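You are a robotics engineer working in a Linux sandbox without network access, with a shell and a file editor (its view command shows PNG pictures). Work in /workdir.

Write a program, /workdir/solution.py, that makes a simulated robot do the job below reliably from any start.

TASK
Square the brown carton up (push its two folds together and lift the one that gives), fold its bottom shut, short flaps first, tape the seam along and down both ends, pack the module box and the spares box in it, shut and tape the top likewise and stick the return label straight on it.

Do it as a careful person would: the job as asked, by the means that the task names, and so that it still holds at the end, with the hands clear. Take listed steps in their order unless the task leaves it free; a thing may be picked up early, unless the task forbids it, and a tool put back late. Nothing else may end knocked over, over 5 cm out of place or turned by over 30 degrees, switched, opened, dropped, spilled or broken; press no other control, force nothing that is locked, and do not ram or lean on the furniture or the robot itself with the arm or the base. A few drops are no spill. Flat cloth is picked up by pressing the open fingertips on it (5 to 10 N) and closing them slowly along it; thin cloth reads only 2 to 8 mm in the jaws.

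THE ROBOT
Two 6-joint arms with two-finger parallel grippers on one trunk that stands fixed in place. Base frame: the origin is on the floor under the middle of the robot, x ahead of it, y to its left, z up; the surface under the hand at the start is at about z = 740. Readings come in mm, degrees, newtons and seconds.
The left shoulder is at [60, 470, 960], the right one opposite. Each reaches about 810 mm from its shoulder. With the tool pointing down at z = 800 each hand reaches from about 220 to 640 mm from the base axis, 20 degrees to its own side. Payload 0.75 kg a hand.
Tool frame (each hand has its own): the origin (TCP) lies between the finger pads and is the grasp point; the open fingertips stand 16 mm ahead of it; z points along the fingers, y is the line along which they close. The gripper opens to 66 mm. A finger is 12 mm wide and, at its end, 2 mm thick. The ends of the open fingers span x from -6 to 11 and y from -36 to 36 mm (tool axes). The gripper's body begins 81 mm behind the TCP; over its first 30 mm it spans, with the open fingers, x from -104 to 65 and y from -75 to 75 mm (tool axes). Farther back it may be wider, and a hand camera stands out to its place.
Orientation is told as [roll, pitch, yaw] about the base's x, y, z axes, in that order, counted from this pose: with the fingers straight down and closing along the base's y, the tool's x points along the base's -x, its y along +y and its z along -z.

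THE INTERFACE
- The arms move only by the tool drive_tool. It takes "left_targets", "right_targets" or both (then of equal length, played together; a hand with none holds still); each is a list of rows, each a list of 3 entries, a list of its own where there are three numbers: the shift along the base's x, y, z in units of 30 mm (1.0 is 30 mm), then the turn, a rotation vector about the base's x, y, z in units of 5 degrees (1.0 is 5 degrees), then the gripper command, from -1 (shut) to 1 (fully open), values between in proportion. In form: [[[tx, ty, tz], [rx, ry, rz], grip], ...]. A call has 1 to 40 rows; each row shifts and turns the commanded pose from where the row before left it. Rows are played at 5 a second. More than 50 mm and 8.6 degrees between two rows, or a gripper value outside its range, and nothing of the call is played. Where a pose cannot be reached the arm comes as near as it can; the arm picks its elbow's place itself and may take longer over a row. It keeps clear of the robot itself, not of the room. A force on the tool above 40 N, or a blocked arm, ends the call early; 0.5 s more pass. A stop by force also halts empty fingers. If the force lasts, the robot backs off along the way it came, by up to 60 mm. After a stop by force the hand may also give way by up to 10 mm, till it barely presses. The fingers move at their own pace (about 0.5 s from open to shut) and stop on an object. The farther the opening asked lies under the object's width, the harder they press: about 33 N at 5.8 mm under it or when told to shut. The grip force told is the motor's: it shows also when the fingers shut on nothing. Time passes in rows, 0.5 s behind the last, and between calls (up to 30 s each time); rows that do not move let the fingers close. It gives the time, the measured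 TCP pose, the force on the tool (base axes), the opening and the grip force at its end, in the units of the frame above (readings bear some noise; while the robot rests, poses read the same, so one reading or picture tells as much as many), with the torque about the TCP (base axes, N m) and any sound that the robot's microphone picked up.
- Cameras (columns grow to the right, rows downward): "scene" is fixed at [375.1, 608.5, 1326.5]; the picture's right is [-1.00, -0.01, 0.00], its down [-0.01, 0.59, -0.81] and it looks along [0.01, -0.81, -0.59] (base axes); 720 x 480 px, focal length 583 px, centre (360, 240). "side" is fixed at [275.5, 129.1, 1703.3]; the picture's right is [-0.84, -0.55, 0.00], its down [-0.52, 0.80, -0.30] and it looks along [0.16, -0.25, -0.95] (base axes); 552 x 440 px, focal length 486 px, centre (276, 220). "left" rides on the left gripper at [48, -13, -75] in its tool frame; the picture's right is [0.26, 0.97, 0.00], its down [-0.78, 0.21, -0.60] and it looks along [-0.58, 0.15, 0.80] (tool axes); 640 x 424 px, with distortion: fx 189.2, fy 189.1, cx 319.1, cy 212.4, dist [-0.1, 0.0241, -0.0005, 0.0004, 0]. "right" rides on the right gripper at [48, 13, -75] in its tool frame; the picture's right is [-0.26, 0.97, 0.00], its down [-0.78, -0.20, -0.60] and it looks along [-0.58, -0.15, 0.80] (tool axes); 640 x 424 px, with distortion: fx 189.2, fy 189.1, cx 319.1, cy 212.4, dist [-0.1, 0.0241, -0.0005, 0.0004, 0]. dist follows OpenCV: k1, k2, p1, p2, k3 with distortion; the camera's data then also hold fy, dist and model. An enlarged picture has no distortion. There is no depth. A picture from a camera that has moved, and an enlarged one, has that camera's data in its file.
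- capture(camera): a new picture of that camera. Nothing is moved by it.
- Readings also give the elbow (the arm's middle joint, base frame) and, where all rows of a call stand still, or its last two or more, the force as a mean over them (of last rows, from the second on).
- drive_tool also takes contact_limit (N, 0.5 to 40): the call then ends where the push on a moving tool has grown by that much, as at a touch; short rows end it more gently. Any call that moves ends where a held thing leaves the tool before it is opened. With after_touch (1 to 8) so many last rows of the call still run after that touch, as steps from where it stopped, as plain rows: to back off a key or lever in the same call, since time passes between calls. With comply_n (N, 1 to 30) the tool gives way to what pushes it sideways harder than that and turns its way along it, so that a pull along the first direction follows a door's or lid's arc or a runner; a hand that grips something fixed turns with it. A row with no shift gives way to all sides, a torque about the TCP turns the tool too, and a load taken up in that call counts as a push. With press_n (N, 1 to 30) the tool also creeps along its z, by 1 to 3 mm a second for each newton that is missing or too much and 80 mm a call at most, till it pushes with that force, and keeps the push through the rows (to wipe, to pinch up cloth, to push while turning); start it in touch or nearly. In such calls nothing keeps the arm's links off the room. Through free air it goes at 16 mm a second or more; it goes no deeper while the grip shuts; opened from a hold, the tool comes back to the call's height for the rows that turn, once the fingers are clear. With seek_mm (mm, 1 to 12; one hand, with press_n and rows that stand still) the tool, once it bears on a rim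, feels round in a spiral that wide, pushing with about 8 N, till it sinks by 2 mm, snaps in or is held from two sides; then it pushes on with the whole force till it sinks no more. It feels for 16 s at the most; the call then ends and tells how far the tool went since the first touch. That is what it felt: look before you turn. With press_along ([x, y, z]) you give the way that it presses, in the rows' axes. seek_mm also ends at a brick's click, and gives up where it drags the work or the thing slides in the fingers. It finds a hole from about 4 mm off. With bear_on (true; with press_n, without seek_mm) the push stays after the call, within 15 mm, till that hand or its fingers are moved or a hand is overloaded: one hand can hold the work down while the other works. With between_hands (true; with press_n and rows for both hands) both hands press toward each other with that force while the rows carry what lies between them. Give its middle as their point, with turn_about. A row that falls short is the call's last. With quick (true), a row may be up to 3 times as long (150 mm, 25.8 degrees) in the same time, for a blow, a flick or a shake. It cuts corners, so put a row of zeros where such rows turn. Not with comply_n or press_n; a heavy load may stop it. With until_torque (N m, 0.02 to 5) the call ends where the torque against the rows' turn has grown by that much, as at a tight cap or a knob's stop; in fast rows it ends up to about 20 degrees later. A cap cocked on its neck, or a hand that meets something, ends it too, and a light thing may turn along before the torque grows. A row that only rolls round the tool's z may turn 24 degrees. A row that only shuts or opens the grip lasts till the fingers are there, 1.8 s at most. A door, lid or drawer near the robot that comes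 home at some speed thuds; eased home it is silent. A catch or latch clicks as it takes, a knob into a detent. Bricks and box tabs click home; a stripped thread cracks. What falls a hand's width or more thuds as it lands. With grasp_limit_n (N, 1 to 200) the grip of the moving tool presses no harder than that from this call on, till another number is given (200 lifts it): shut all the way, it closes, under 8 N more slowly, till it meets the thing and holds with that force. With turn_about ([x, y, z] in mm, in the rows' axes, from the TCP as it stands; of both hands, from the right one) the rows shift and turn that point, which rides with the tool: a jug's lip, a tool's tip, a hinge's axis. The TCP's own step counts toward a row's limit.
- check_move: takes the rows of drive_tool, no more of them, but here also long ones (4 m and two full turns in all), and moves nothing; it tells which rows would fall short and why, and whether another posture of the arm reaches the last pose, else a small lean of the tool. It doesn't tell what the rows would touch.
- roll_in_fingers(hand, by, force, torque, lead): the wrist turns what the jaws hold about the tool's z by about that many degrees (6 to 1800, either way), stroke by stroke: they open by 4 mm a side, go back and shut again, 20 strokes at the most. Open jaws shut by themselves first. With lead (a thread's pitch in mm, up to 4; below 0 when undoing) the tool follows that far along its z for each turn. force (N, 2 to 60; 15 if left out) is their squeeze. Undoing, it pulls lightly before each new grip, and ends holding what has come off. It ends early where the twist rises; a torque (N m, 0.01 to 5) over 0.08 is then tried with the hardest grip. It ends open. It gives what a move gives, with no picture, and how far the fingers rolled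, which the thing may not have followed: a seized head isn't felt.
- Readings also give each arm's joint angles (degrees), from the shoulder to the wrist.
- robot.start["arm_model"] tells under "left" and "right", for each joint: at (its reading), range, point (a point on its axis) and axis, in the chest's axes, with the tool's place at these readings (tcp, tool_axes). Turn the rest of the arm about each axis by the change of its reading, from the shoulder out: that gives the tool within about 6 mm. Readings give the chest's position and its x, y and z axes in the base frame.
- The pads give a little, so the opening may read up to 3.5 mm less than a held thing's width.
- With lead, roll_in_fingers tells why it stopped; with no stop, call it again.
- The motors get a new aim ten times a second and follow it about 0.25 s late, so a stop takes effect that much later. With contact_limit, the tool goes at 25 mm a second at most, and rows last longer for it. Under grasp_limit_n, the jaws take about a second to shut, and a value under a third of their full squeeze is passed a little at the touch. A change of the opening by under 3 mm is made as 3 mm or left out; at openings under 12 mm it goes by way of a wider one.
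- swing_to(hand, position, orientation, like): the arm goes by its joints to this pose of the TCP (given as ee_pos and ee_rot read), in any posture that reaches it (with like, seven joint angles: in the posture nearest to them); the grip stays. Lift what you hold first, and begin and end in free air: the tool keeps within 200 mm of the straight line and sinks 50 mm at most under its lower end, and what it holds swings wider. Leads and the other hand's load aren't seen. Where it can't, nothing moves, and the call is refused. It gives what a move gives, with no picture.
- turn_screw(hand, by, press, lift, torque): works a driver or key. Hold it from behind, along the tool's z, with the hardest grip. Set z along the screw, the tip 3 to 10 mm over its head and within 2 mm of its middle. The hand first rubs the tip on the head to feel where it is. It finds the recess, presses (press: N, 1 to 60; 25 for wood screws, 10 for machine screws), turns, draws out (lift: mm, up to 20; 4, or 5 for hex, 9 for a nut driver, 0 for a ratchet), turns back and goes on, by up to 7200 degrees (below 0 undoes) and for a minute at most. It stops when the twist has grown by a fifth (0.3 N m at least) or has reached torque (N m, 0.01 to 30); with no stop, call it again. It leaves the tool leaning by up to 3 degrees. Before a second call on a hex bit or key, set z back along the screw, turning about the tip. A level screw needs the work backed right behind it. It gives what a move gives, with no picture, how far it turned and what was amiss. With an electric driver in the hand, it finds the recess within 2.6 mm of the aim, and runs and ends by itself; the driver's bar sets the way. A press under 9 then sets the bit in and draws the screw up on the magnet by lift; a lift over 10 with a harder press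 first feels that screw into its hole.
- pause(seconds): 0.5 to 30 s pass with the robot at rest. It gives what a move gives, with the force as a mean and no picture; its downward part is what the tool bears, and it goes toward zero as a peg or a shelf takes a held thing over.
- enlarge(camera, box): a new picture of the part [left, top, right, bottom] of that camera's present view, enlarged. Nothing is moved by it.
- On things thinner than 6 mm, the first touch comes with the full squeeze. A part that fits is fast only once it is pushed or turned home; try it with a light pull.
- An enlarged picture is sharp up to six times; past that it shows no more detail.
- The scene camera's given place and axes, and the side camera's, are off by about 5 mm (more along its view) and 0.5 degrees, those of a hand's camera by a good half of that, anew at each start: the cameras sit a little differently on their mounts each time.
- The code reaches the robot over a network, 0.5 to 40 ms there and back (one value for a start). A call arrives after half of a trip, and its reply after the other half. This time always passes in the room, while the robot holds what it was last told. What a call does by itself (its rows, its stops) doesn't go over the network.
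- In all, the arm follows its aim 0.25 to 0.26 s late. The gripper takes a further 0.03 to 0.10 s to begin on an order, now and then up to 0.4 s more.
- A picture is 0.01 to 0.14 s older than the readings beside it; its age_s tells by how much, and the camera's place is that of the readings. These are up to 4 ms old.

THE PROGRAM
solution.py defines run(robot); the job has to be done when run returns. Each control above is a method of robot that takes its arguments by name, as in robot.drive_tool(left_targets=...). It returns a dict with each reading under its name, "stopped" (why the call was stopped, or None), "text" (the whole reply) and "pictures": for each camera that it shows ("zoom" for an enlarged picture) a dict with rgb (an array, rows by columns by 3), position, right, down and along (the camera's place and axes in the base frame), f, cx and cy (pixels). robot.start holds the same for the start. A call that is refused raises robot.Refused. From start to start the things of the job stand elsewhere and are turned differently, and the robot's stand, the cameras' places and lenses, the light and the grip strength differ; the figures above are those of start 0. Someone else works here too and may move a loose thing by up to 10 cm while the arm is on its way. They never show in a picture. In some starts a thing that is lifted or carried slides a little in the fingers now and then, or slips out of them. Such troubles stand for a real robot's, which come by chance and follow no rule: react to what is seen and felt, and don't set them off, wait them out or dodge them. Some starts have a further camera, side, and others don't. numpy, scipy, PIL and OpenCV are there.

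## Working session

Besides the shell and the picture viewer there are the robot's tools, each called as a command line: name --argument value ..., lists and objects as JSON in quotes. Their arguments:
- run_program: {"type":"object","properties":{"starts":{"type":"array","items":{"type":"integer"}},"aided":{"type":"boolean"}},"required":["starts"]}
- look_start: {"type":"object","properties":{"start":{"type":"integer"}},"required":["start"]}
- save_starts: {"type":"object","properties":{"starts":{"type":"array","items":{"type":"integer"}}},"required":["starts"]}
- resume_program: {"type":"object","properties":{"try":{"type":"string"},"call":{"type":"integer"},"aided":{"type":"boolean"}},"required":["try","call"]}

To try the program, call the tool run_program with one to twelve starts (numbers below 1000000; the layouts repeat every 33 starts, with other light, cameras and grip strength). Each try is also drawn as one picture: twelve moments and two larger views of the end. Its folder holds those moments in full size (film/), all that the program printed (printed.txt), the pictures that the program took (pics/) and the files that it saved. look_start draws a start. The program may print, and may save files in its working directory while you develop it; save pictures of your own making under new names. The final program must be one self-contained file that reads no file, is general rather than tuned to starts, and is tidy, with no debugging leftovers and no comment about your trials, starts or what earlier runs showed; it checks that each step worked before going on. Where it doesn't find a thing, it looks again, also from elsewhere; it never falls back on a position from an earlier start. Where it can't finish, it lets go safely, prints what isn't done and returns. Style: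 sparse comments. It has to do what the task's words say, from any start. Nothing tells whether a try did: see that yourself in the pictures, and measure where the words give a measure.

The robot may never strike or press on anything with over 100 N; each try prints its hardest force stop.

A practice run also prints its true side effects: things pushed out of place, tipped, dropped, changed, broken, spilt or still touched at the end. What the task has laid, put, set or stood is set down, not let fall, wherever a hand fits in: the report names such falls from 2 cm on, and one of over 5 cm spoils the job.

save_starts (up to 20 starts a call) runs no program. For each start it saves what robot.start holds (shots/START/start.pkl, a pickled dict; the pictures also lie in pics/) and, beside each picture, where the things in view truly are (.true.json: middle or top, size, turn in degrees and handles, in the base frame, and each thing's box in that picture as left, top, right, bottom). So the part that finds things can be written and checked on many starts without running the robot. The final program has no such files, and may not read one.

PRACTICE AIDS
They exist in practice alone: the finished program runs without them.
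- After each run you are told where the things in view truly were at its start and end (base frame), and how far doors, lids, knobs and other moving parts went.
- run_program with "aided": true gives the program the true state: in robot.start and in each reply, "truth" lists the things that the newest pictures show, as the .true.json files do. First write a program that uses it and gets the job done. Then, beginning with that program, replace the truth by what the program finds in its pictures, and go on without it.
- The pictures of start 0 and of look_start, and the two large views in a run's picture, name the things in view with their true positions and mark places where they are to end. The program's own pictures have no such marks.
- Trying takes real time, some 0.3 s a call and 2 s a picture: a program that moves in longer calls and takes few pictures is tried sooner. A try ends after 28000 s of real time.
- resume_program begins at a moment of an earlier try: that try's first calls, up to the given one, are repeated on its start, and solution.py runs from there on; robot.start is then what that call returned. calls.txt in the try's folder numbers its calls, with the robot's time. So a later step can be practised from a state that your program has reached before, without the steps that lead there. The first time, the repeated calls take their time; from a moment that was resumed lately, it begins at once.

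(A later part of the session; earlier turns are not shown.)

run_program --starts '[72,60,61,114,77,51]' --aided true

```text
start 72: the program ran to its end; ended at 1150 s after 638 calls; force stops 0; side effects: none; picture: runs/133_start72/film.png
truly, at the start (base frame, mm): module box middle [279.0, 4.0, 755.0], turned 14.0 degrees; brown carton inside top [382.0, -142.0, 813.0], turned -133.0 degrees; spares box middle [323.0, 116.0, 756.0], turned 84.0 degrees; return label middle [462.0, 28.0, 815.0], turned -81.0 degrees; label feeder middle [494.0, 33.0, 777.0], turned -81.0 degrees; brown carton left bottom flap middle [375.0, -94.0, 748.0], turned to 0.0 degrees (shut 90.0, open 0.0); brown carton front bottom flap middle [351.0, -113.0, 742.0], turned to 0.0 degrees (shut 90.0, open 0.0); brown carton back bottom flap middle [255.0, -215.0, 751.0], turned to 0.0 degrees (shut 90.0, open 0.0); guide pin middle [340.0, 310.0, 753.0], turned -87.0 degrees; brown carton back wall middle [316.0, -273.0, 751.0], turned to 178.0 degrees (shut 90.0, open 0.0); guide pin middle [400.0, 310.0, 753.0], turned -95.0 degrees; power socket middle [275.0, 310.0, 749.0], turned 3.0 degrees; brown carton left wall middle [433.0, -149.0, 748.0], turned to 2.0 degrees (shut 90.0, open 0.0); brown carton right wall middle [295.0, -295.0, 744.0], turned to 2.0 degrees (shut 90.0, open 0.0); brown carton back top flap middle [377.0, -330.0, 751.0], turned to 0.0 degrees (shut 90.0, open 0.0); brown carton front top flap middle [473.0, -229.0, 742.0], turned to 0.0 degrees (shut 90.0, open 0.0)
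truly, at the end (base frame, mm): brown carton middle [422.0, -123.0, 790.0], turned -47.0 degrees; module box middle [368.0, -172.0, 762.0], turned -48.0 degrees; brown carton inside top [369.0, -172.0, 748.0], turned -47.0 degrees; spares box middle [368.0, -172.0, 793.0], turned 133.0 degrees; return label middle [344.0, -192.0, 840.0], turned -137.0 degrees; brown carton left top flap middle [323.0, -123.0, 834.0], turned to 89.9 degrees (shut 90.0, open 0.0); brown carton back top flap middle [341.0, -196.0, 838.0], turned to 90.3 degrees (shut 90.0, open 0.0); brown carton front top flap middle [395.0, -148.0, 838.0], turned to 90.2 degrees (shut 90.0, open 0.0); brown carton left wall middle [299.0, -97.0, 790.0], turned to 90.6 degrees (shut 90.0, open 0.0); brown carton back wall middle [315.0, -220.0, 790.0], turned to 89.4 degrees (shut 90.0, open 0.0); brown carton right top flap middle [414.0, -220.0, 834.0], turned to 89.9 degrees (shut 90.0, open 0.0); brown carton left bottom flap middle [323.0, -123.0, 745.0], turned to 89.7 degrees (shut 90.0, open 0.0); brown carton right wall middle [438.0, -246.0, 790.0], turned to 90.6 degrees (shut 90.0, open 0.0); brown carton back bottom flap middle [341.0, -196.0, 742.0], turned to 90.0 degrees (shut 90.0, open 0.0); brown carton front bottom flap middle [395.0, -148.0, 742.0], turned to 90.0 degrees (shut 90.0, open 0.0); label feeder middle [494.0, 33.0, 777.0], turned -81.0 degrees
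truly, parts that move: brown carton left bottom flap turns from 90 (shut) to 0 (open) degrees: 0 at the start, 0 to 109.3 on the way, 89.7 at the end; brown carton front bottom flap turns from 90 (shut) to 0 (open) degrees: 0 at the start, -0.1 to 90.4 on the way, 90 at the end; brown carton back bottom flap turns from 90 (shut) to 0 (open) degrees: 0 at the start, 0 to 90.4 on the way, 90 at the end; brown carton back wall turns from 90 (shut) to 0 (open) degrees: 178 at the start, 45 to 178 on the way, 89.4 at the end; brown carton left wall turns from 90 (shut) to 0 (open) degrees: 2 at the start, 2 to 135 on the way, 90.6 at the end; brown carton right wall turns from 90 (shut) to 0 (open) degrees: 2 at the start, 2 to 135 on the way, 90.6 at the end; brown carton back top flap turns from 90 (shut) to 0 (open) degrees: 0 at the start, -58.4 to 90.4 on the way, 90.3 at the end; brown carton front top flap turns from 90 (shut) to 0 (open) degrees: 0 at the start, -57.6 to 90.4 on the way, 90.2 at the end
[396] 7 stopped in row 7 (right hand): the held thing left the tool; the commanded pose is now the measured one

start 60: the program ran to its end; ended at 1207 s after 672 calls; force stops 0; side effects: none; picture: runs/133_start60/film.png
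truly, at the start (base frame, mm): brown carton middle [441.0, -144.0, 742.0], turned -88.0 degrees; module box middle [327.0, 28.0, 755.0], turned 8.0 degrees; brown carton inside top [399.0, -145.0, 813.0], turned -88.0 degrees; spares box middle [320.0, 146.0, 756.0], turned 29.0 degrees; return label middle [486.0, 153.0, 815.0], turned -98.0 degrees; brown carton left bottom flap middle [360.0, -116.0, 748.0], turned to 0.0 degrees (shut 90.0, open 0.0); brown carton front bottom flap middle [357.0, -146.0, 742.0], turned to 0.0 degrees (shut 90.0, open 0.0); brown carton left wall middle [440.0, -114.0, 748.0], turned to 2.0 degrees (shut 90.0, open 0.0); brown carton back bottom flap middle [362.0, -286.0, 751.0], turned to 0.0 degrees (shut 90.0, open 0.0); brown carton right bottom flap middle [366.0, -316.0, 744.0], turned to -0.0 degrees (shut 90.0, open 0.0); brown carton back wall middle [445.0, -284.0, 751.0], turned to 178.0 degrees (shut 90.0, open 0.0); brown carton left top flap middle [520.0, -111.0, 748.0], turned to 0.0 degrees (shut 90.0, open 0.0); brown carton right wall middle [446.0, -314.0, 744.0], turned to 2.0 degrees (shut 90.0, open 0.0); brown carton front top flap middle [525.0, -141.0, 742.0], turned to 0.0 degrees (shut 90.0, open 0.0); brown carton back top flap middle [529.0, -281.0, 751.0], turned to 0.0 degrees (shut 90.0, open 0.0); label feeder middle [518.0, 149.0, 777.0], turned -98.0 degrees
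truly, at the end (base frame, mm): brown carton middle [432.0, -123.0, 790.0], turned -49.0 degrees; module box middle [379.0, -168.0, 762.0], turned 131.0 degrees; brown carton inside top [379.0, -171.0, 748.0], turned -49.0 degrees; return label middle [351.0, -184.0, 840.0], turned -139.0 degrees; brown carton left top flap middle [333.0, -120.0, 834.0], turned to 89.9 degrees (shut 90.0, open 0.0); brown carton back top flap middle [349.0, -192.0, 838.0], turned to 90.2 degrees (shut 90.0, open 0.0); brown carton front top flap middle [406.0, -147.0, 838.0], turned to 90.2 degrees (shut 90.0, open 0.0); brown carton left wall middle [310.0, -93.0, 790.0], turned to 91.5 degrees (shut 90.0, open 0.0); brown carton back wall middle [322.0, -215.0, 790.0], turned to 88.5 degrees (shut 90.0, open 0.0); brown carton right top flap middle [422.0, -218.0, 834.0], turned to 89.9 degrees (shut 90.0, open 0.0); brown carton left bottom flap middle [333.0, -120.0, 745.0], turned to 89.7 degrees (shut 90.0, open 0.0); brown carton right wall middle [445.0, -246.0, 790.0], turned to 91.5 degrees (shut 90.0, open 0.0); brown carton back bottom flap middle [349.0, -192.0, 742.0], turned to 90.0 degrees (shut 90.0, open 0.0); brown carton front bottom flap middle [406.0, -147.0, 742.0], turned to 90.0 degrees (shut 90.0, open 0.0); brown carton right bottom flap middle [422.0, -218.0, 745.0], turned to 89.7 degrees (shut 90.0, open 0.0); blue tape gun middle [402.0, -471.0, 769.0], turned 14.0 degrees
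truly, parts that move: brown carton left bottom flap turns from 90 (shut) to 0 (open) degrees: 0 at the start, 0 to 104.4 on the way, 89.7 at the end; brown carton front bottom flap turns from 90 (shut) to 0 (open) degrees: 0 at the start, 0 to 90.4 on the way, 90 at the end; brown carton left wall turns from 90 (shut) to 0 (open) degrees: 2 at the start, 2 to 135 on the way, 91.5 at the end; brown carton back bottom flap turns from 90 (shut) to 0 (open) degrees: 0 at the start, 0 to 90.4 on the way, 90 at the end; brown carton right bottom flap turns from 90 (shut) to 0 (open) degrees: -0 at the start, -0 to 106.4 on the way, 89.7 at the end; brown carton back wall turns from 90 (shut) to 0 (open) degrees: 178 at the start, 45 to 178 on the way, 88.5 at the end; brown carton left top flap turns from 90 (shut) to 0 (open) degrees: 0 at the start, 0 to 104.1 on the way, 89.9 at the end; brown carton right wall turns from 90 (shut) to 0 (open) degrees: 2 at the start, 2 to 135 on the way, 91.5 at the end
[368] 6 stopped in row 6 (right hand): the held thing left the tool; the commanded pose is now the measured one

start 61: the program ran to its end; ended at 1271 s after 702 calls; force stops 0; side effects: mm pin1 tipped; mm pin1 was pushed out of place; picture: runs/133_start61/film.png
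truly, at the start (base frame, mm): brown carton middle [359.0, -160.0, 742.0], turned -90.0 degrees; module box middle [288.0, 29.0, 755.0], turned 1.0 degrees; brown carton inside top [317.0, -160.0, 813.0], turned -90.0 degrees; spares box middle [296.0, 159.0, 756.0], turned -97.0 degrees; return label middle [446.0, 105.0, 815.0], turned -68.0 degrees; brown carton left wall middle [359.0, -130.0, 748.0], turned to 2.0 degrees (shut 90.0, open 0.0); brown carton left top flap middle [439.0, -131.0, 748.0], turned to 0.0 degrees (shut 90.0, open 0.0); brown carton front top flap middle [443.0, -161.0, 742.0], turned to 0.0 degrees (shut 90.0, open 0.0); brown carton left bottom flap middle [279.0, -130.0, 748.0], turned to 0.0 degrees (shut 90.0, open 0.0); brown carton back wall middle [358.0, -300.0, 751.0], turned to 178.0 degrees (shut 90.0, open 0.0); brown carton front bottom flap middle [275.0, -160.0, 742.0], turned to 0.0 degrees (shut 90.0, open 0.0); brown carton back top flap middle [442.0, -301.0, 751.0], turned to 0.0 degrees (shut 90.0, open 0.0); label feeder middle [477.0, 117.0, 777.0], turned -68.0 degrees; brown carton back bottom flap middle [274.0, -300.0, 751.0], turned to 0.0 degrees (shut 90.0, open 0.0); brown carton right wall middle [358.0, -330.0, 744.0], turned to 2.0 degrees (shut 90.0, open 0.0); brown carton right top flap middle [438.0, -331.0, 744.0], turned to -0.0 degrees (shut 90.0, open 0.0)
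truly, at the end (base frame, mm): brown carton middle [430.0, -125.0, 790.0], turned -48.0 degrees; module box middle [372.0, -172.0, 762.0], turned -50.0 degrees; brown carton inside top [376.0, -172.0, 748.0], turned -48.0 degrees; spares box middle [373.0, -167.0, 793.0], turned -48.0 degrees; return label middle [343.0, -193.0, 840.0], turned -140.0 degrees; brown carton left top flap middle [330.0, -122.0, 834.0], turned to 89.9 degrees (shut 90.0, open 0.0); brown carton back top flap middle [347.0, -193.0, 838.0], turned to 90.3 degrees (shut 90.0, open 0.0); brown carton front top flap middle [403.0, -148.0, 838.0], turned to 90.2 degrees (shut 90.0, open 0.0); brown carton left wall middle [307.0, -94.0, 790.0], turned to 91.6 degrees (shut 90.0, open 0.0); brown carton back wall middle [320.0, -217.0, 790.0], turned to 88.4 degrees (shut 90.0, open 0.0); brown carton right top flap middle [420.0, -219.0, 834.0], turned to 89.9 degrees (shut 90.0, open 0.0); brown carton left bottom flap middle [330.0, -122.0, 745.0], turned to 89.7 degrees (shut 90.0, open 0.0); brown carton right wall middle [442.0, -247.0, 790.0], turned to 91.6 degrees (shut 90.0, open 0.0); brown carton back bottom flap middle [347.0, -193.0, 742.0], turned to 90.0 degrees (shut 90.0, open 0.0); brown carton front bottom flap middle [403.0, -148.0, 742.0], turned to 90.0 degrees (shut 90.0, open 0.0); label feeder middle [477.0, 117.0, 777.0], turned -68.0 degrees
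truly, parts that move: brown carton left wall turns from 90 (shut) to 0 (open) degrees: 2 at the start, 2 to 135 on the way, 91.6 at the end; brown carton left top flap turns from 90 (shut) to 0 (open) degrees: 0 at the start, 0 to 104.5 on the way, 89.9 at the end; brown carton front top flap turns from 90 (shut) to 0 (open) degrees: 0 at the start, -57.4 to 90.4 on the way, 90.2 at the end; brown carton left bottom flap turns from 90 (shut) to 0 (open) degrees: 0 at the start, -0.2 to 109.2 on the way, 89.7 at the end; brown carton back wall turns from 90 (shut) to 0 (open) degrees: 178 at the start, 45 to 178 on the way, 88.4 at the end; brown carton front bottom flap turns from 90 (shut) to 0 (open) degrees: 0 at the start, -1.5 to 90.4 on the way, 90 at the end; brown carton back top flap turns from 90 (shut) to 0 (open) degrees: 0 at the start, -59.3 to 90.4 on the way, 90.3 at the end; brown carton back bottom flap turns from 90 (shut) to 0 (open) degrees: 0 at the start, -1.5 to 90.4 on the way, 90 at the end
[402] 7 stopped in row 5 (left hand): the held thing left the tool; the commanded pose is now the measured one
[461] 7 stopped in row 8 (right hand): the held thing left the tool; the commanded pose is now the measured one

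start 114: the program ran to its end; ended at 1223 s after 626 calls; force stops 0; side effects: none; picture: runs/133_start114/film.png
truly, at the start (base frame, mm): brown carton middle [319.0, -3.0, 742.0], turned -101.0 degrees; module box middle [344.0, 173.0, 755.0], turned 1.0 degrees; brown carton inside top [278.0, 5.0, 813.0], turned -101.0 degrees; spares box middle [273.0, 297.0, 756.0], turned 134.0 degrees; return label middle [503.0, 219.0, 815.0], turned -114.0 degrees; label feeder middle [533.0, 206.0, 777.0], turned -114.0 degrees; brown carton left wall middle [325.0, 26.0, 748.0], turned to 2.0 degrees (shut 90.0, open 0.0); brown carton left bottom flap middle [247.0, 42.0, 748.0], turned to 0.0 degrees (shut 90.0, open 0.0); brown carton back wall middle [292.0, -141.0, 751.0], turned to 178.0 degrees (shut 90.0, open 0.0); brown carton front bottom flap middle [237.0, 13.0, 742.0], turned to 0.0 degrees (shut 90.0, open 0.0); brown carton back bottom flap middle [210.0, -124.0, 751.0], turned to 0.0 degrees (shut 90.0, open 0.0); brown carton left top flap middle [404.0, 11.0, 748.0], turned to 0.0 degrees (shut 90.0, open 0.0); brown carton front top flap middle [402.0, -20.0, 742.0], turned to 0.0 degrees (shut 90.0, open 0.0); guide pin middle [450.0, 460.0, 753.0], turned -95.0 degrees; guide pin middle [390.0, 460.0, 753.0], turned -87.0 degrees; brown carton right wall middle [286.0, -170.0, 744.0], turned to 2.0 degrees (shut 90.0, open 0.0)
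truly, at the end (base frame, mm): brown carton middle [426.0, -97.0, 790.0], turned -48.0 degrees; module box middle [372.0, -146.0, 762.0], turned -48.0 degrees; brown carton inside top [372.0, -145.0, 748.0], turned -48.0 degrees; spares box middle [267.0, 378.0, 756.0], turned 112.0 degrees; return label middle [503.0, 219.0, 815.0], turned -114.0 degrees; brown carton back top flap middle [306.0, -204.0, 870.0], turned to -27.6 degrees (shut 90.0, open 0.0); brown carton right top flap middle [441.0, -220.0, 870.0], turned to -0.0 degrees (shut 90.0, open 0.0); brown carton left top flap middle [304.0, -69.0, 870.0], turned to 0.0 degrees (shut 90.0, open 0.0); brown carton back wall middle [319.0, -193.0, 790.0], turned to 89.9 degrees (shut 90.0, open 0.0); brown carton front top flap middle [438.0, -86.0, 870.0], turned to -26.8 degrees (shut 90.0, open 0.0); capacitor middle [320.0, 515.0, 753.0], turned -95.0 degrees; power socket middle [325.0, 460.0, 749.0], turned 3.0 degrees; brown carton right wall middle [440.0, -220.0, 790.0], turned to 90.1 degrees (shut 90.0, open 0.0); capacitor middle [320.0, 575.0, 753.0], turned -92.0 degrees; brown carton left wall middle [304.0, -69.0, 790.0], turned to 90.1 degrees (shut 90.0, open 0.0); brown carton back bottom flap middle [345.0, -169.0, 742.0], turned to 90.2 degrees (shut 90.0, open 0.0)
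truly, parts that move: brown carton left wall turns from 90 (shut) to 0 (open) degrees: 2 at the start, 2 to 135 on the way, 90.1 at the end; brown carton left bottom flap turns from 90 (shut) to 0 (open) degrees: 0 at the start, 0 to 106.2 on the way, 89.9 at the end; brown carton back wall turns from 90 (shut) to 0 (open) degrees: 178 at the start, 45 to 178 on the way, 89.9 at the end; brown carton front bottom flap turns from 90 (shut) to 0 (open) degrees: 0 at the start, -0.1 to 90.4 on the way, 90.2 at the end; brown carton back bottom flap turns from 90 (shut) to 0 (open) degrees: 0 at the start, 0 to 90.4 on the way, 90.2 at the end; brown carton left top flap turns from 90 (shut) to 0 (open) degrees: 0 at the start, 0 to 0 on the way, 0 at the end; brown carton front top flap turns from 90 (shut) to 0 (open) degrees: 0 at the start, -57.4 to 6 on the way, -26.8 at the end; brown carton right wall turns from 90 (shut) to 0 (open) degrees: 2 at the start, 2 to 135 on the way, 90.1 at the end
[294] 3 a long flap stands open
[536] 7 an arm fell short of its goal
[549] 7 an arm fell short of its goal
[561] 7 an arm fell short of its goal
[573] 7 an arm fell short of its goal
[585] 7 an arm fell short of its goal
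[597] 7 an arm fell short of its goal
[609] 7 an arm fell short of its goal
[621] 7 an arm fell short of its goal
Not done 7

start 77: the program ran to its end; ended at 1388 s after 786 calls; force stops 0; side effects: none; picture: runs/133_start77/film.png
truly, at the start (base frame, mm): brown carton middle [365.0, -53.0, 742.0], turned -112.0 degrees; module box middle [317.0, 171.0, 755.0], turned -43.0 degrees; brown carton inside top [326.0, -37.0, 813.0], turned -112.0 degrees; spares box middle [332.0, 355.0, 756.0], turned -7.0 degrees; return label middle [472.0, 250.0, 815.0], turned -82.0 degrees; brown carton left wall middle [376.0, -25.0, 748.0], turned to 2.0 degrees (shut 90.0, open 0.0); brown carton back wall middle [313.0, -182.0, 751.0], turned to 178.0 degrees (shut 90.0, open 0.0); brown carton left bottom flap middle [302.0, 5.0, 748.0], turned to 0.0 degrees (shut 90.0, open 0.0); brown carton front bottom flap middle [287.0, -21.0, 742.0], turned to 0.0 degrees (shut 90.0, open 0.0); brown carton left top flap middle [451.0, -55.0, 748.0], turned to 0.0 degrees (shut 90.0, open 0.0); brown carton front top flap middle [443.0, -84.0, 742.0], turned to 0.0 degrees (shut 90.0, open 0.0); brown carton back bottom flap middle [235.0, -151.0, 751.0], turned to 0.0 degrees (shut 90.0, open 0.0); label feeder middle [505.0, 255.0, 777.0], turned -82.0 degrees; guide pin middle [390.0, 460.0, 753.0], turned -87.0 degrees; brown carton back top flap middle [391.0, -214.0, 751.0], turned to 0.0 degrees (shut 90.0, open 0.0); guide pin middle [450.0, 460.0, 753.0], turned -95.0 degrees
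truly, at the end (base frame, mm): brown carton middle [423.0, -121.0, 790.0], turned -46.0 degrees; module box middle [368.0, -173.0, 762.0], turned -47.0 degrees; brown carton inside top [371.0, -171.0, 748.0], turned -46.0 degrees; spares box middle [368.0, -168.0, 793.0], turned -47.0 degrees; return label middle [347.0, -191.0, 840.0], turned -136.0 degrees; brown carton left top flap middle [323.0, -122.0, 834.0], turned to 89.9 degrees (shut 90.0, open 0.0); brown carton back top flap middle [342.0, -193.0, 838.0], turned to 90.2 degrees (shut 90.0, open 0.0); brown carton front top flap middle [397.0, -146.0, 838.0], turned to 90.2 degrees (shut 90.0, open 0.0); brown carton left wall middle [299.0, -96.0, 790.0], turned to 91.6 degrees (shut 90.0, open 0.0); brown carton back wall middle [317.0, -218.0, 790.0], turned to 88.4 degrees (shut 90.0, open 0.0); brown carton right top flap middle [417.0, -216.0, 834.0], turned to 89.9 degrees (shut 90.0, open 0.0); brown carton left bottom flap middle [323.0, -122.0, 745.0], turned to 89.7 degrees (shut 90.0, open 0.0); brown carton right wall middle [441.0, -243.0, 790.0], turned to 91.6 degrees (shut 90.0, open 0.0); brown carton back bottom flap middle [342.0, -193.0, 742.0], turned to 90.0 degrees (shut 90.0, open 0.0); brown carton front bottom flap middle [397.0, -146.0, 742.0], turned to 90.0 degrees (shut 90.0, open 0.0); blue tape gun middle [528.0, -427.0, 769.0], turned -6.0 degrees
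truly, parts that move: brown carton left wall turns from 90 (shut) to 0 (open) degrees: 2 at the start, 2 to 135 on the way, 91.6 at the end; brown carton back wall turns from 90 (shut) to 0 (open) degrees: 178 at the start, 45 to 178 on the way, 88.4 at the end; brown carton left bottom flap turns from 90 (shut) to 0 (open) degrees: 0 at the start, 0 to 108.8 on the way, 89.7 at the end; brown carton front bottom flap turns from 90 (shut) to 0 (open) degrees: 0 at the start, -1.5 to 90.4 on the way, 90 at the end; brown carton left top flap turns from 90 (shut) to 0 (open) degrees: 0 at the start, 0 to 105.1 on the way, 89.9 at the end; brown carton front top flap turns from 90 (shut) to 0 (open) degrees: 0 at the start, -56.5 to 90.4 on the way, 90.2 at the end; brown carton back bottom flap turns from 90 (shut) to 0 (open) degrees: 0 at the start, -1.3 to 90.4 on the way, 90 at the end; brown carton back top flap turns from 90 (shut) to 0 (open) degrees: 0 at the start, -57.1 to 90.4 on the way, 90.2 at the end
[228] 3 the tape has not run from end to end
[621] 8 the tape has not run from end to end

start 51: the program ran to its end; ended at 1480 s after 813 calls; force stops 0; side effects: none; picture: runs/133_start51/film.png
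truly, at the start (base frame, mm): brown carton middle [281.0, -21.0, 742.0], turned -75.0 degrees; module box middle [514.0, 71.0, 755.0], turned -102.0 degrees; brown carton inside top [240.0, -32.0, 813.0], turned -75.0 degrees; spares box middle [283.0, 253.0, 756.0], turned 134.0 degrees; return label middle [413.0, 285.0, 815.0], turned -74.0 degrees; brown carton front top flap middle [362.0, 0.0, 742.0], turned to 0.0 degrees (shut 90.0, open 0.0); label feeder middle [445.0, 294.0, 777.0], turned -74.0 degrees; brown carton back top flap middle [397.0, -135.0, 751.0], turned to 0.0 degrees (shut 90.0, open 0.0); brown carton left top flap middle [351.0, 28.0, 748.0], turned to 0.0 degrees (shut 90.0, open 0.0); brown carton back wall middle [316.0, -156.0, 751.0], turned to 178.0 degrees (shut 90.0, open 0.0); brown carton left wall middle [274.0, 8.0, 748.0], turned to 2.0 degrees (shut 90.0, open 0.0); brown carton right top flap middle [401.0, -165.0, 744.0], turned to -0.0 degrees (shut 90.0, open 0.0); brown carton right wall middle [324.0, -186.0, 744.0], turned to 2.0 degrees (shut 90.0, open 0.0); brown carton front bottom flap middle [200.0, -42.0, 742.0], turned to 0.0 degrees (shut 90.0, open 0.0); brown carton left bottom flap middle [196.0, -12.0, 748.0], turned to 0.0 degrees (shut 90.0, open 0.0); brown carton back bottom flap middle [235.0, -177.0, 751.0], turned to 0.0 degrees (shut 90.0, open 0.0)
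truly, at the end (base frame, mm): brown carton middle [425.0, -120.0, 790.0], turned -48.0 degrees; module box middle [372.0, -168.0, 762.0], turned 132.0 degrees; brown carton inside top [371.0, -168.0, 748.0], turned -48.0 degrees; spares box middle [369.0, -167.0, 793.0], turned 132.0 degrees; return label middle [343.0, -186.0, 840.0], turned -139.0 degrees; brown carton front top flap middle [398.0, -144.0, 838.0], turned to 90.2 degrees (shut 90.0, open 0.0); brown carton right top flap middle [414.0, -215.0, 834.0], turned to 89.9 degrees (shut 90.0, open 0.0); brown carton back top flap middle [341.0, -189.0, 838.0], turned to 90.2 degrees (shut 90.0, open 0.0); brown carton left top flap middle [325.0, -118.0, 834.0], turned to 89.9 degrees (shut 90.0, open 0.0); brown carton right wall middle [437.0, -243.0, 790.0], turned to 91.6 degrees (shut 90.0, open 0.0); brown carton back wall middle [315.0, -213.0, 790.0], turned to 88.4 degrees (shut 90.0, open 0.0); brown carton front bottom flap middle [398.0, -144.0, 742.0], turned to 90.0 degrees (shut 90.0, open 0.0); brown carton left wall middle [302.0, -90.0, 790.0], turned to 91.6 degrees (shut 90.0, open 0.0); brown carton back bottom flap middle [341.0, -189.0, 742.0], turned to 90.0 degrees (shut 90.0, open 0.0); brown carton left bottom flap middle [325.0, -118.0, 745.0], turned to 89.7 degrees (shut 90.0, open 0.0); blue tape gun middle [459.0, -353.0, 769.0], turned 2.0 degrees
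truly, parts that move: brown carton front top flap turns from 90 (shut) to 0 (open) degrees: 0 at the start, -56.9 to 90.4 on the way, 90.2 at the end; brown carton back top flap turns from 90 (shut) to 0 (open) degrees: 0 at the start, -57 to 90.4 on the way, 90.2 at the end; brown carton left top flap turns from 90 (shut) to 0 (open) degrees: 0 at the start, -0.1 to 109.2 on the way, 89.9 at the end; brown carton back wall turns from 90 (shut) to 0 (open) degrees: 178 at the start, 45 to 178 on the way, 88.4 at the end; brown carton left wall turns from 90 (shut) to 0 (open) degrees: 2 at the start, 2 to 135 on the way, 91.6 at the end; brown carton right top flap turns from 90 (shut) to 0 (open) degrees: -0 at the start, -0 to 106.2 on the way, 89.9 at the end; brown carton right wall turns from 90 (shut) to 0 (open) degrees: 2 at the start, 2 to 135 on the way, 91.6 at the end; brown carton front bottom flap turns from 90 (shut) to 0 (open) degrees: 0 at the start, -1.5 to 90.4 on the way, 90 at the end
[119] 1 stopped in row 4 (left hand): the arm was blocked (hand on something outside); the commanded pose is now the m
[500] 7 the spares box has moved
[616] 8 the tape gun is hard to reach
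```

```bash
cd /workdir; ./S 6; W=170 ./L 133_start114 490 560
```

```text
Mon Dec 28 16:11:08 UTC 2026
== 133_start51 0@0 1@26 2@187 3@212 4@327 5@354 6@386 7@454 8@543 9@732 10@757 11@809 
[119] TROUBLE stopped in row 4 (left hand): the arm was blocked (hand on something outside); the commanded pose is square_up:1611 push_folds:1648 go:804 check:821
[500] TROUBLE the spares box has moved <lambda>:2050 pack:1962 carry:1528 grasp:1486 confirm:1433
[616] TROUBLE the tape gun is hard to reach seal:1865 take_gun:1803 grasp:1483 approach:1450 <lambda>:1483 plan:1797
[768] HELD label m0.58 [-1.9 0.2 1.4] [-0.8 -0 0.3] err [3 -2 3] yaw 0 tilt 31 vs 31
[809] SEE label [344 -188 -139] m0.96 s102 err [1 -2 0] z840 t0
== 133_start77 0@0 1@26 2@87 3@112 4@319 5@345 6@377 7@440 8@500 9@711 10@736 11@786 
[228] TROUBLE the tape has not run from end to end seal:1875
[621] TROUBLE the tape has not run from end to end seal:1875
[747] HELD label m0.51 [2.1 -0.2 -1.2] [-0.3 0.5 -0.2] err [-3 -1 2] yaw 0 tilt 31 vs 31
[786] SEE label [343 -191 -136] m0.96 s106 err [-4 -0 -0] z840 t0
== 133_start61 0@0 1@26 2@128 3@150 4@266 5@293 6@325 7@384 8@507 9@627 10@651 11@702 
[402] TROUBLE stopped in row 5 (left hand): the held thing left the tool; the commanded pose is now the measured o <lambda>:2050 pack:1961 park:1561 carry:1529 lift:1499 move:832 go:804 chec
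[461] TROUBLE stopped in row 8 (right hand): the held thing left the tool; the commanded pose is now the measured <lambda>:2050 pack:1962 carry:1529 lift:1499 move:832 go:804 check:821
[661] HELD label m0.49 [0 0 0] [0 0 0] err [2 2 -1] yaw 0 tilt 32 vs 31
[702] SEE label [343 -192 -140] m0.96 s116 err [-0 1 -0] z840 t0
== 133_start60 0@0 1@26 2@119 3@144 4@261 5@288 6@320 7@411 8@473 9@596 10@622 11@672 
[368] TROUBLE stopped in row 6 (right hand): the held thing left the tool; the commanded pose is now the measured <lambda>:2050 pack:1962 carry:1529 lift:1499 move:832 go:804 check:821
[632] HELD label m0.43 [0 0 0] [0 0 0] err [-1 1 -1] yaw 0 tilt 32 vs 32
[672] SEE label [350 -179 -139] m0.94 s74 err [-1 5 0] z840 t0
== 133_start72 0@0 1@26 2@122 3@143 4@258 5@284 6@316 7@379 8@440 9@560 10@587 11@638 
[396] TROUBLE stopped in row 7 (right hand): the held thing left the tool; the commanded pose is now the measured <lambda>:2050 pack:1962 carry:1529 lift:1499 move:832 go:804 check:821
[597] HELD label m0.50 [0 0 0] [0 0 0] err [3 -2 0] yaw 0 tilt 32 vs 33
[638] SEE label [348 -192 -137] m0.95 s97 err [4 0 -0] z840 t0
== 133_start114 0@0 1@26 2@193 3@217 4@412 5@437 6@469 7@534 
[294] TROUBLE a long flap stands open seal:1864 fold_long_flaps:1781
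[536] TROUBLE an arm fell short of its goal <lambda>:2050 pack:1958 find:1417 enter:870 travel:887 go:804 check:827
[549] TROUBLE an arm fell short of its goal <lambda>:2050 pack:1958 find:1417 enter:870 travel:887 go:804 check:827
[561] TROUBLE an arm fell short of its goal <lambda>:2050 pack:1958 find:1417 enter:870 travel:887 go:804 check:827
[573] TROUBLE an arm fell short of its goal <lambda>:2050 pack:1958 find:1417 enter:870 travel:887 go:804 check:827
[585] TROUBLE an arm fell short of its goal <lambda>:2050 pack:1958 find:1417 enter:870 travel:887 go:804 check:827
[597] TROUBLE an arm fell short of its goal <lambda>:2050 pack:1958 find:1417 enter:870 travel:887 go:804 check:827
[609] TROUBLE an arm fell short of its goal <lambda>:2050 pack:1958 find:1417 enter:870 travel:887 go:804 check:827
[621] TROUBLE an arm fell short of its goal <lambda>:2050 pack:1958 find:1417 enter:870 travel:887 go:804 check:827
[491] HELD module box m0.90 [0.2 0.9 1.4] [0.2 0.8 0.1] err [7 -3 0] yaw 0 tilt 0
[492] carry:1538 l [289 20 872] e[0 -1 3] F[1 -4 0] w51.0
[493] carry:1539 l [288 23 870] e[-1 1 1] F[1 -1 2] w51.0
[494] set_do:1504 l [288 21 774] e[-1 -1 1] F[1 -1 2] w51.0
[495] set_do:1506 l [288 23 756] e[-1 1 0] F[-1 2 6] w51.0
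[496] set_do:1509 l [288 24 753] e[-1 2 -2] 1d F[-2 6 3] o
[497] set_do:1512 l [289 22 812] e[0 1 -3] 1d F[0 -1 -6] o
[498] carry:1542 l [289 22 866] e[1 1 -3] 1d F[1 -1 -5] o
[499] park:1562 r [399 -331 989] e[-1 -1 -1] F[9 3 -1] w36.2
[500] park:1562 l [221 129 954] e[0 1 1] 1d F[4 -9 0] o
[501] park:1562 r [224 -100 952] e[0 -1 -1] 1d F[5 8 0] w36.2
[504] SEE module box [274 18 -158] m0.94 s80 err [6 -1 0] z755 t0
[505] carry:1527 r [224 -100 952] e[-1 -1 -1] 1d F[2 7 -1] o
[506] grasp:1483 l [206 161 929] e[0 1 1] F[4 -7 -1] o
[507] grasp:1483 r [306 61 906] e[19 38 77] 11d F[-8 -16 -2] o
[508] grasp:1483 r [289 21 829] e[1 -2 0] 1d F[2 3 3] o
[511] SEE module box [273 17 -158] m0.96 s110 err [5 -2 0] z755 t0
[512] grasp:1483 r [289 21 829] e[2 -2 0] 1d F[2 3 1] o
[513] grasp:1484 r [288 22 784] e[1 -1 2] F[0 2 4] o
[514] grasp:1485 r [287 23 780] e[0 0 -2] F[2 4 3] o
[515] grasp:1485 r [287 23 780] e[-1 0 -2] F[5 10 -5] o
[516] grasp:1485 r [287 23 780] e[0 0 -2] F[8 18 -4] o
[519] SEE module box [273 17 -158] m0.95 s92 err [5 -2 0] z755 t0
[520] grasp:1487 r [288 23 756] e[1 0 2] F[-2 -2 3] o
[521] grasp:1490 r [288 24 756] e[1 1 2] F[-4 -8 4] w51.0
[522] lift:1499 r [288 24 827] e[1 1 -2] F[1 2 -8] w51.0
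[523] carry:1532 r [388 -158 958] e[0 0 -1] 1d F[12 11 -1] w51.0
[526] SEE carton upright [377 -147 -48 90 -25 2 -25 1] m0.84 s116 err [5 -2 0 0 2 2 2 1] z790 up1.000
[528] HELD module box m0.78 [-1.7 0.4 4.2] [0 0.2 0.3] err [6 -1 -2] yaw 0 tilt 0
[529] carry:1538 r [388 -158 958] e[-1 0 -1] 1d F[11 11 0] w51.0
[530] set_do:1504 r [389 -159 784] e[0 0 1] 1d F[2 2 2] w51.0
[531] set_do:1506 r [388 -160 764] e[-1 -1 -1] 1d F[-3 -2 1] w51.0
[532] set_do:1509 r [388 -160 763] e[-1 -1 -2] 1d F[-4 -3 2] o
[533] set_do:1512 r [390 -159 825] e[1 0 0] 1d F[0 1 -6] o
[534] carry:1542 r [391 -158 958] e[2 1 -1] 1d F[2 1 -5] o
[534] STEP 7 packing the spares box
[535] pack:1958 l [191 475 963] e[17 25 9] 14d F[4 4 2] o
[536] pack:1958 l [182 461 958] e[8 10 4] 9d F[3 4 3] o left hand out of reach, approached as far as the arm can: row 4 (row 4: the arm would meet the robot's body; short
[536] TROUBLE an arm fell short of its goal <lambda>:2050 pack:1958 find:1417 enter:870 travel:887 go:804 check:827
[539] MARK let_go
[540] let_go:2038 l [181 459 1008] e[-1 -2 0] F[-1 0 -5] o
[541] let_go:2038 r [392 -157 1009] e[1 1 -2] F[1 1 -5] o
[542] review:1426 r [290 -238 999] e[0 -2 -2] F[6 5 3] o
[543] review:1426 l [375 89 987] e[55 124 -14] 9d F[-6 8 -1] o
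[544] review:1426 l [318 -37 1004] e[-3 -1 3] 1d F[-3 7 -2] o
[547] SEE carton upright [378 -146 -48 90 -28 4 -24 2] m0.90 s200 err [6 -2 0 0 0 4 3 2] z790 up1.000 of [199, 170, 93, 41, 47, 55, 68]
[548] pack:1958 l [247 561 971] e[73 111 17] 23d F[-3 -6 -3] o
[549] pack:1958 l [184 462 956] e[9 11 2] 8d F[4 3 2] o left hand out of reach, approached as far as the arm can: row 11 (row 11: the arm would meet the robot's body; sho
[549] TROUBLE an arm fell short of its goal <lambda>:2050 pack:1958 find:1417 enter:870 travel:887 go:804 check:827
[552] MARK let_go
[553] let_go:2038 l [183 459 1005] e[-1 -3 -1] F[0 1 -6] o
[554] let_go:2038 r [288 -239 1049] e[-1 -1 0] F[2 1 -6] o
[555] review:1426 l [374 87 990] e[53 122 -11] 9d F[-6 8 -3] o | r [290 -237 996] e[-1 -1 -5] 1d F[0 0 3] o
[556] review:1426 l [319 -38 1002] e[-2 -3 1] 1d F[-4 11 -3] o | r [290 -237 996] e[-1 -1 -5] 1d F[-1 -1 2] o
[559] SEE carton upright [378 -146 -48 90 -28 5 -23 3] m0.88 s189 err [6 -2 0 0 0 5 4 3] z790 up1.000 of [189, 186, 112, 39, 45, 54, 69]
[560] pack:1958 l [246 561 973] e[71 111 19] 23d F[-2 -6 -2] o
```

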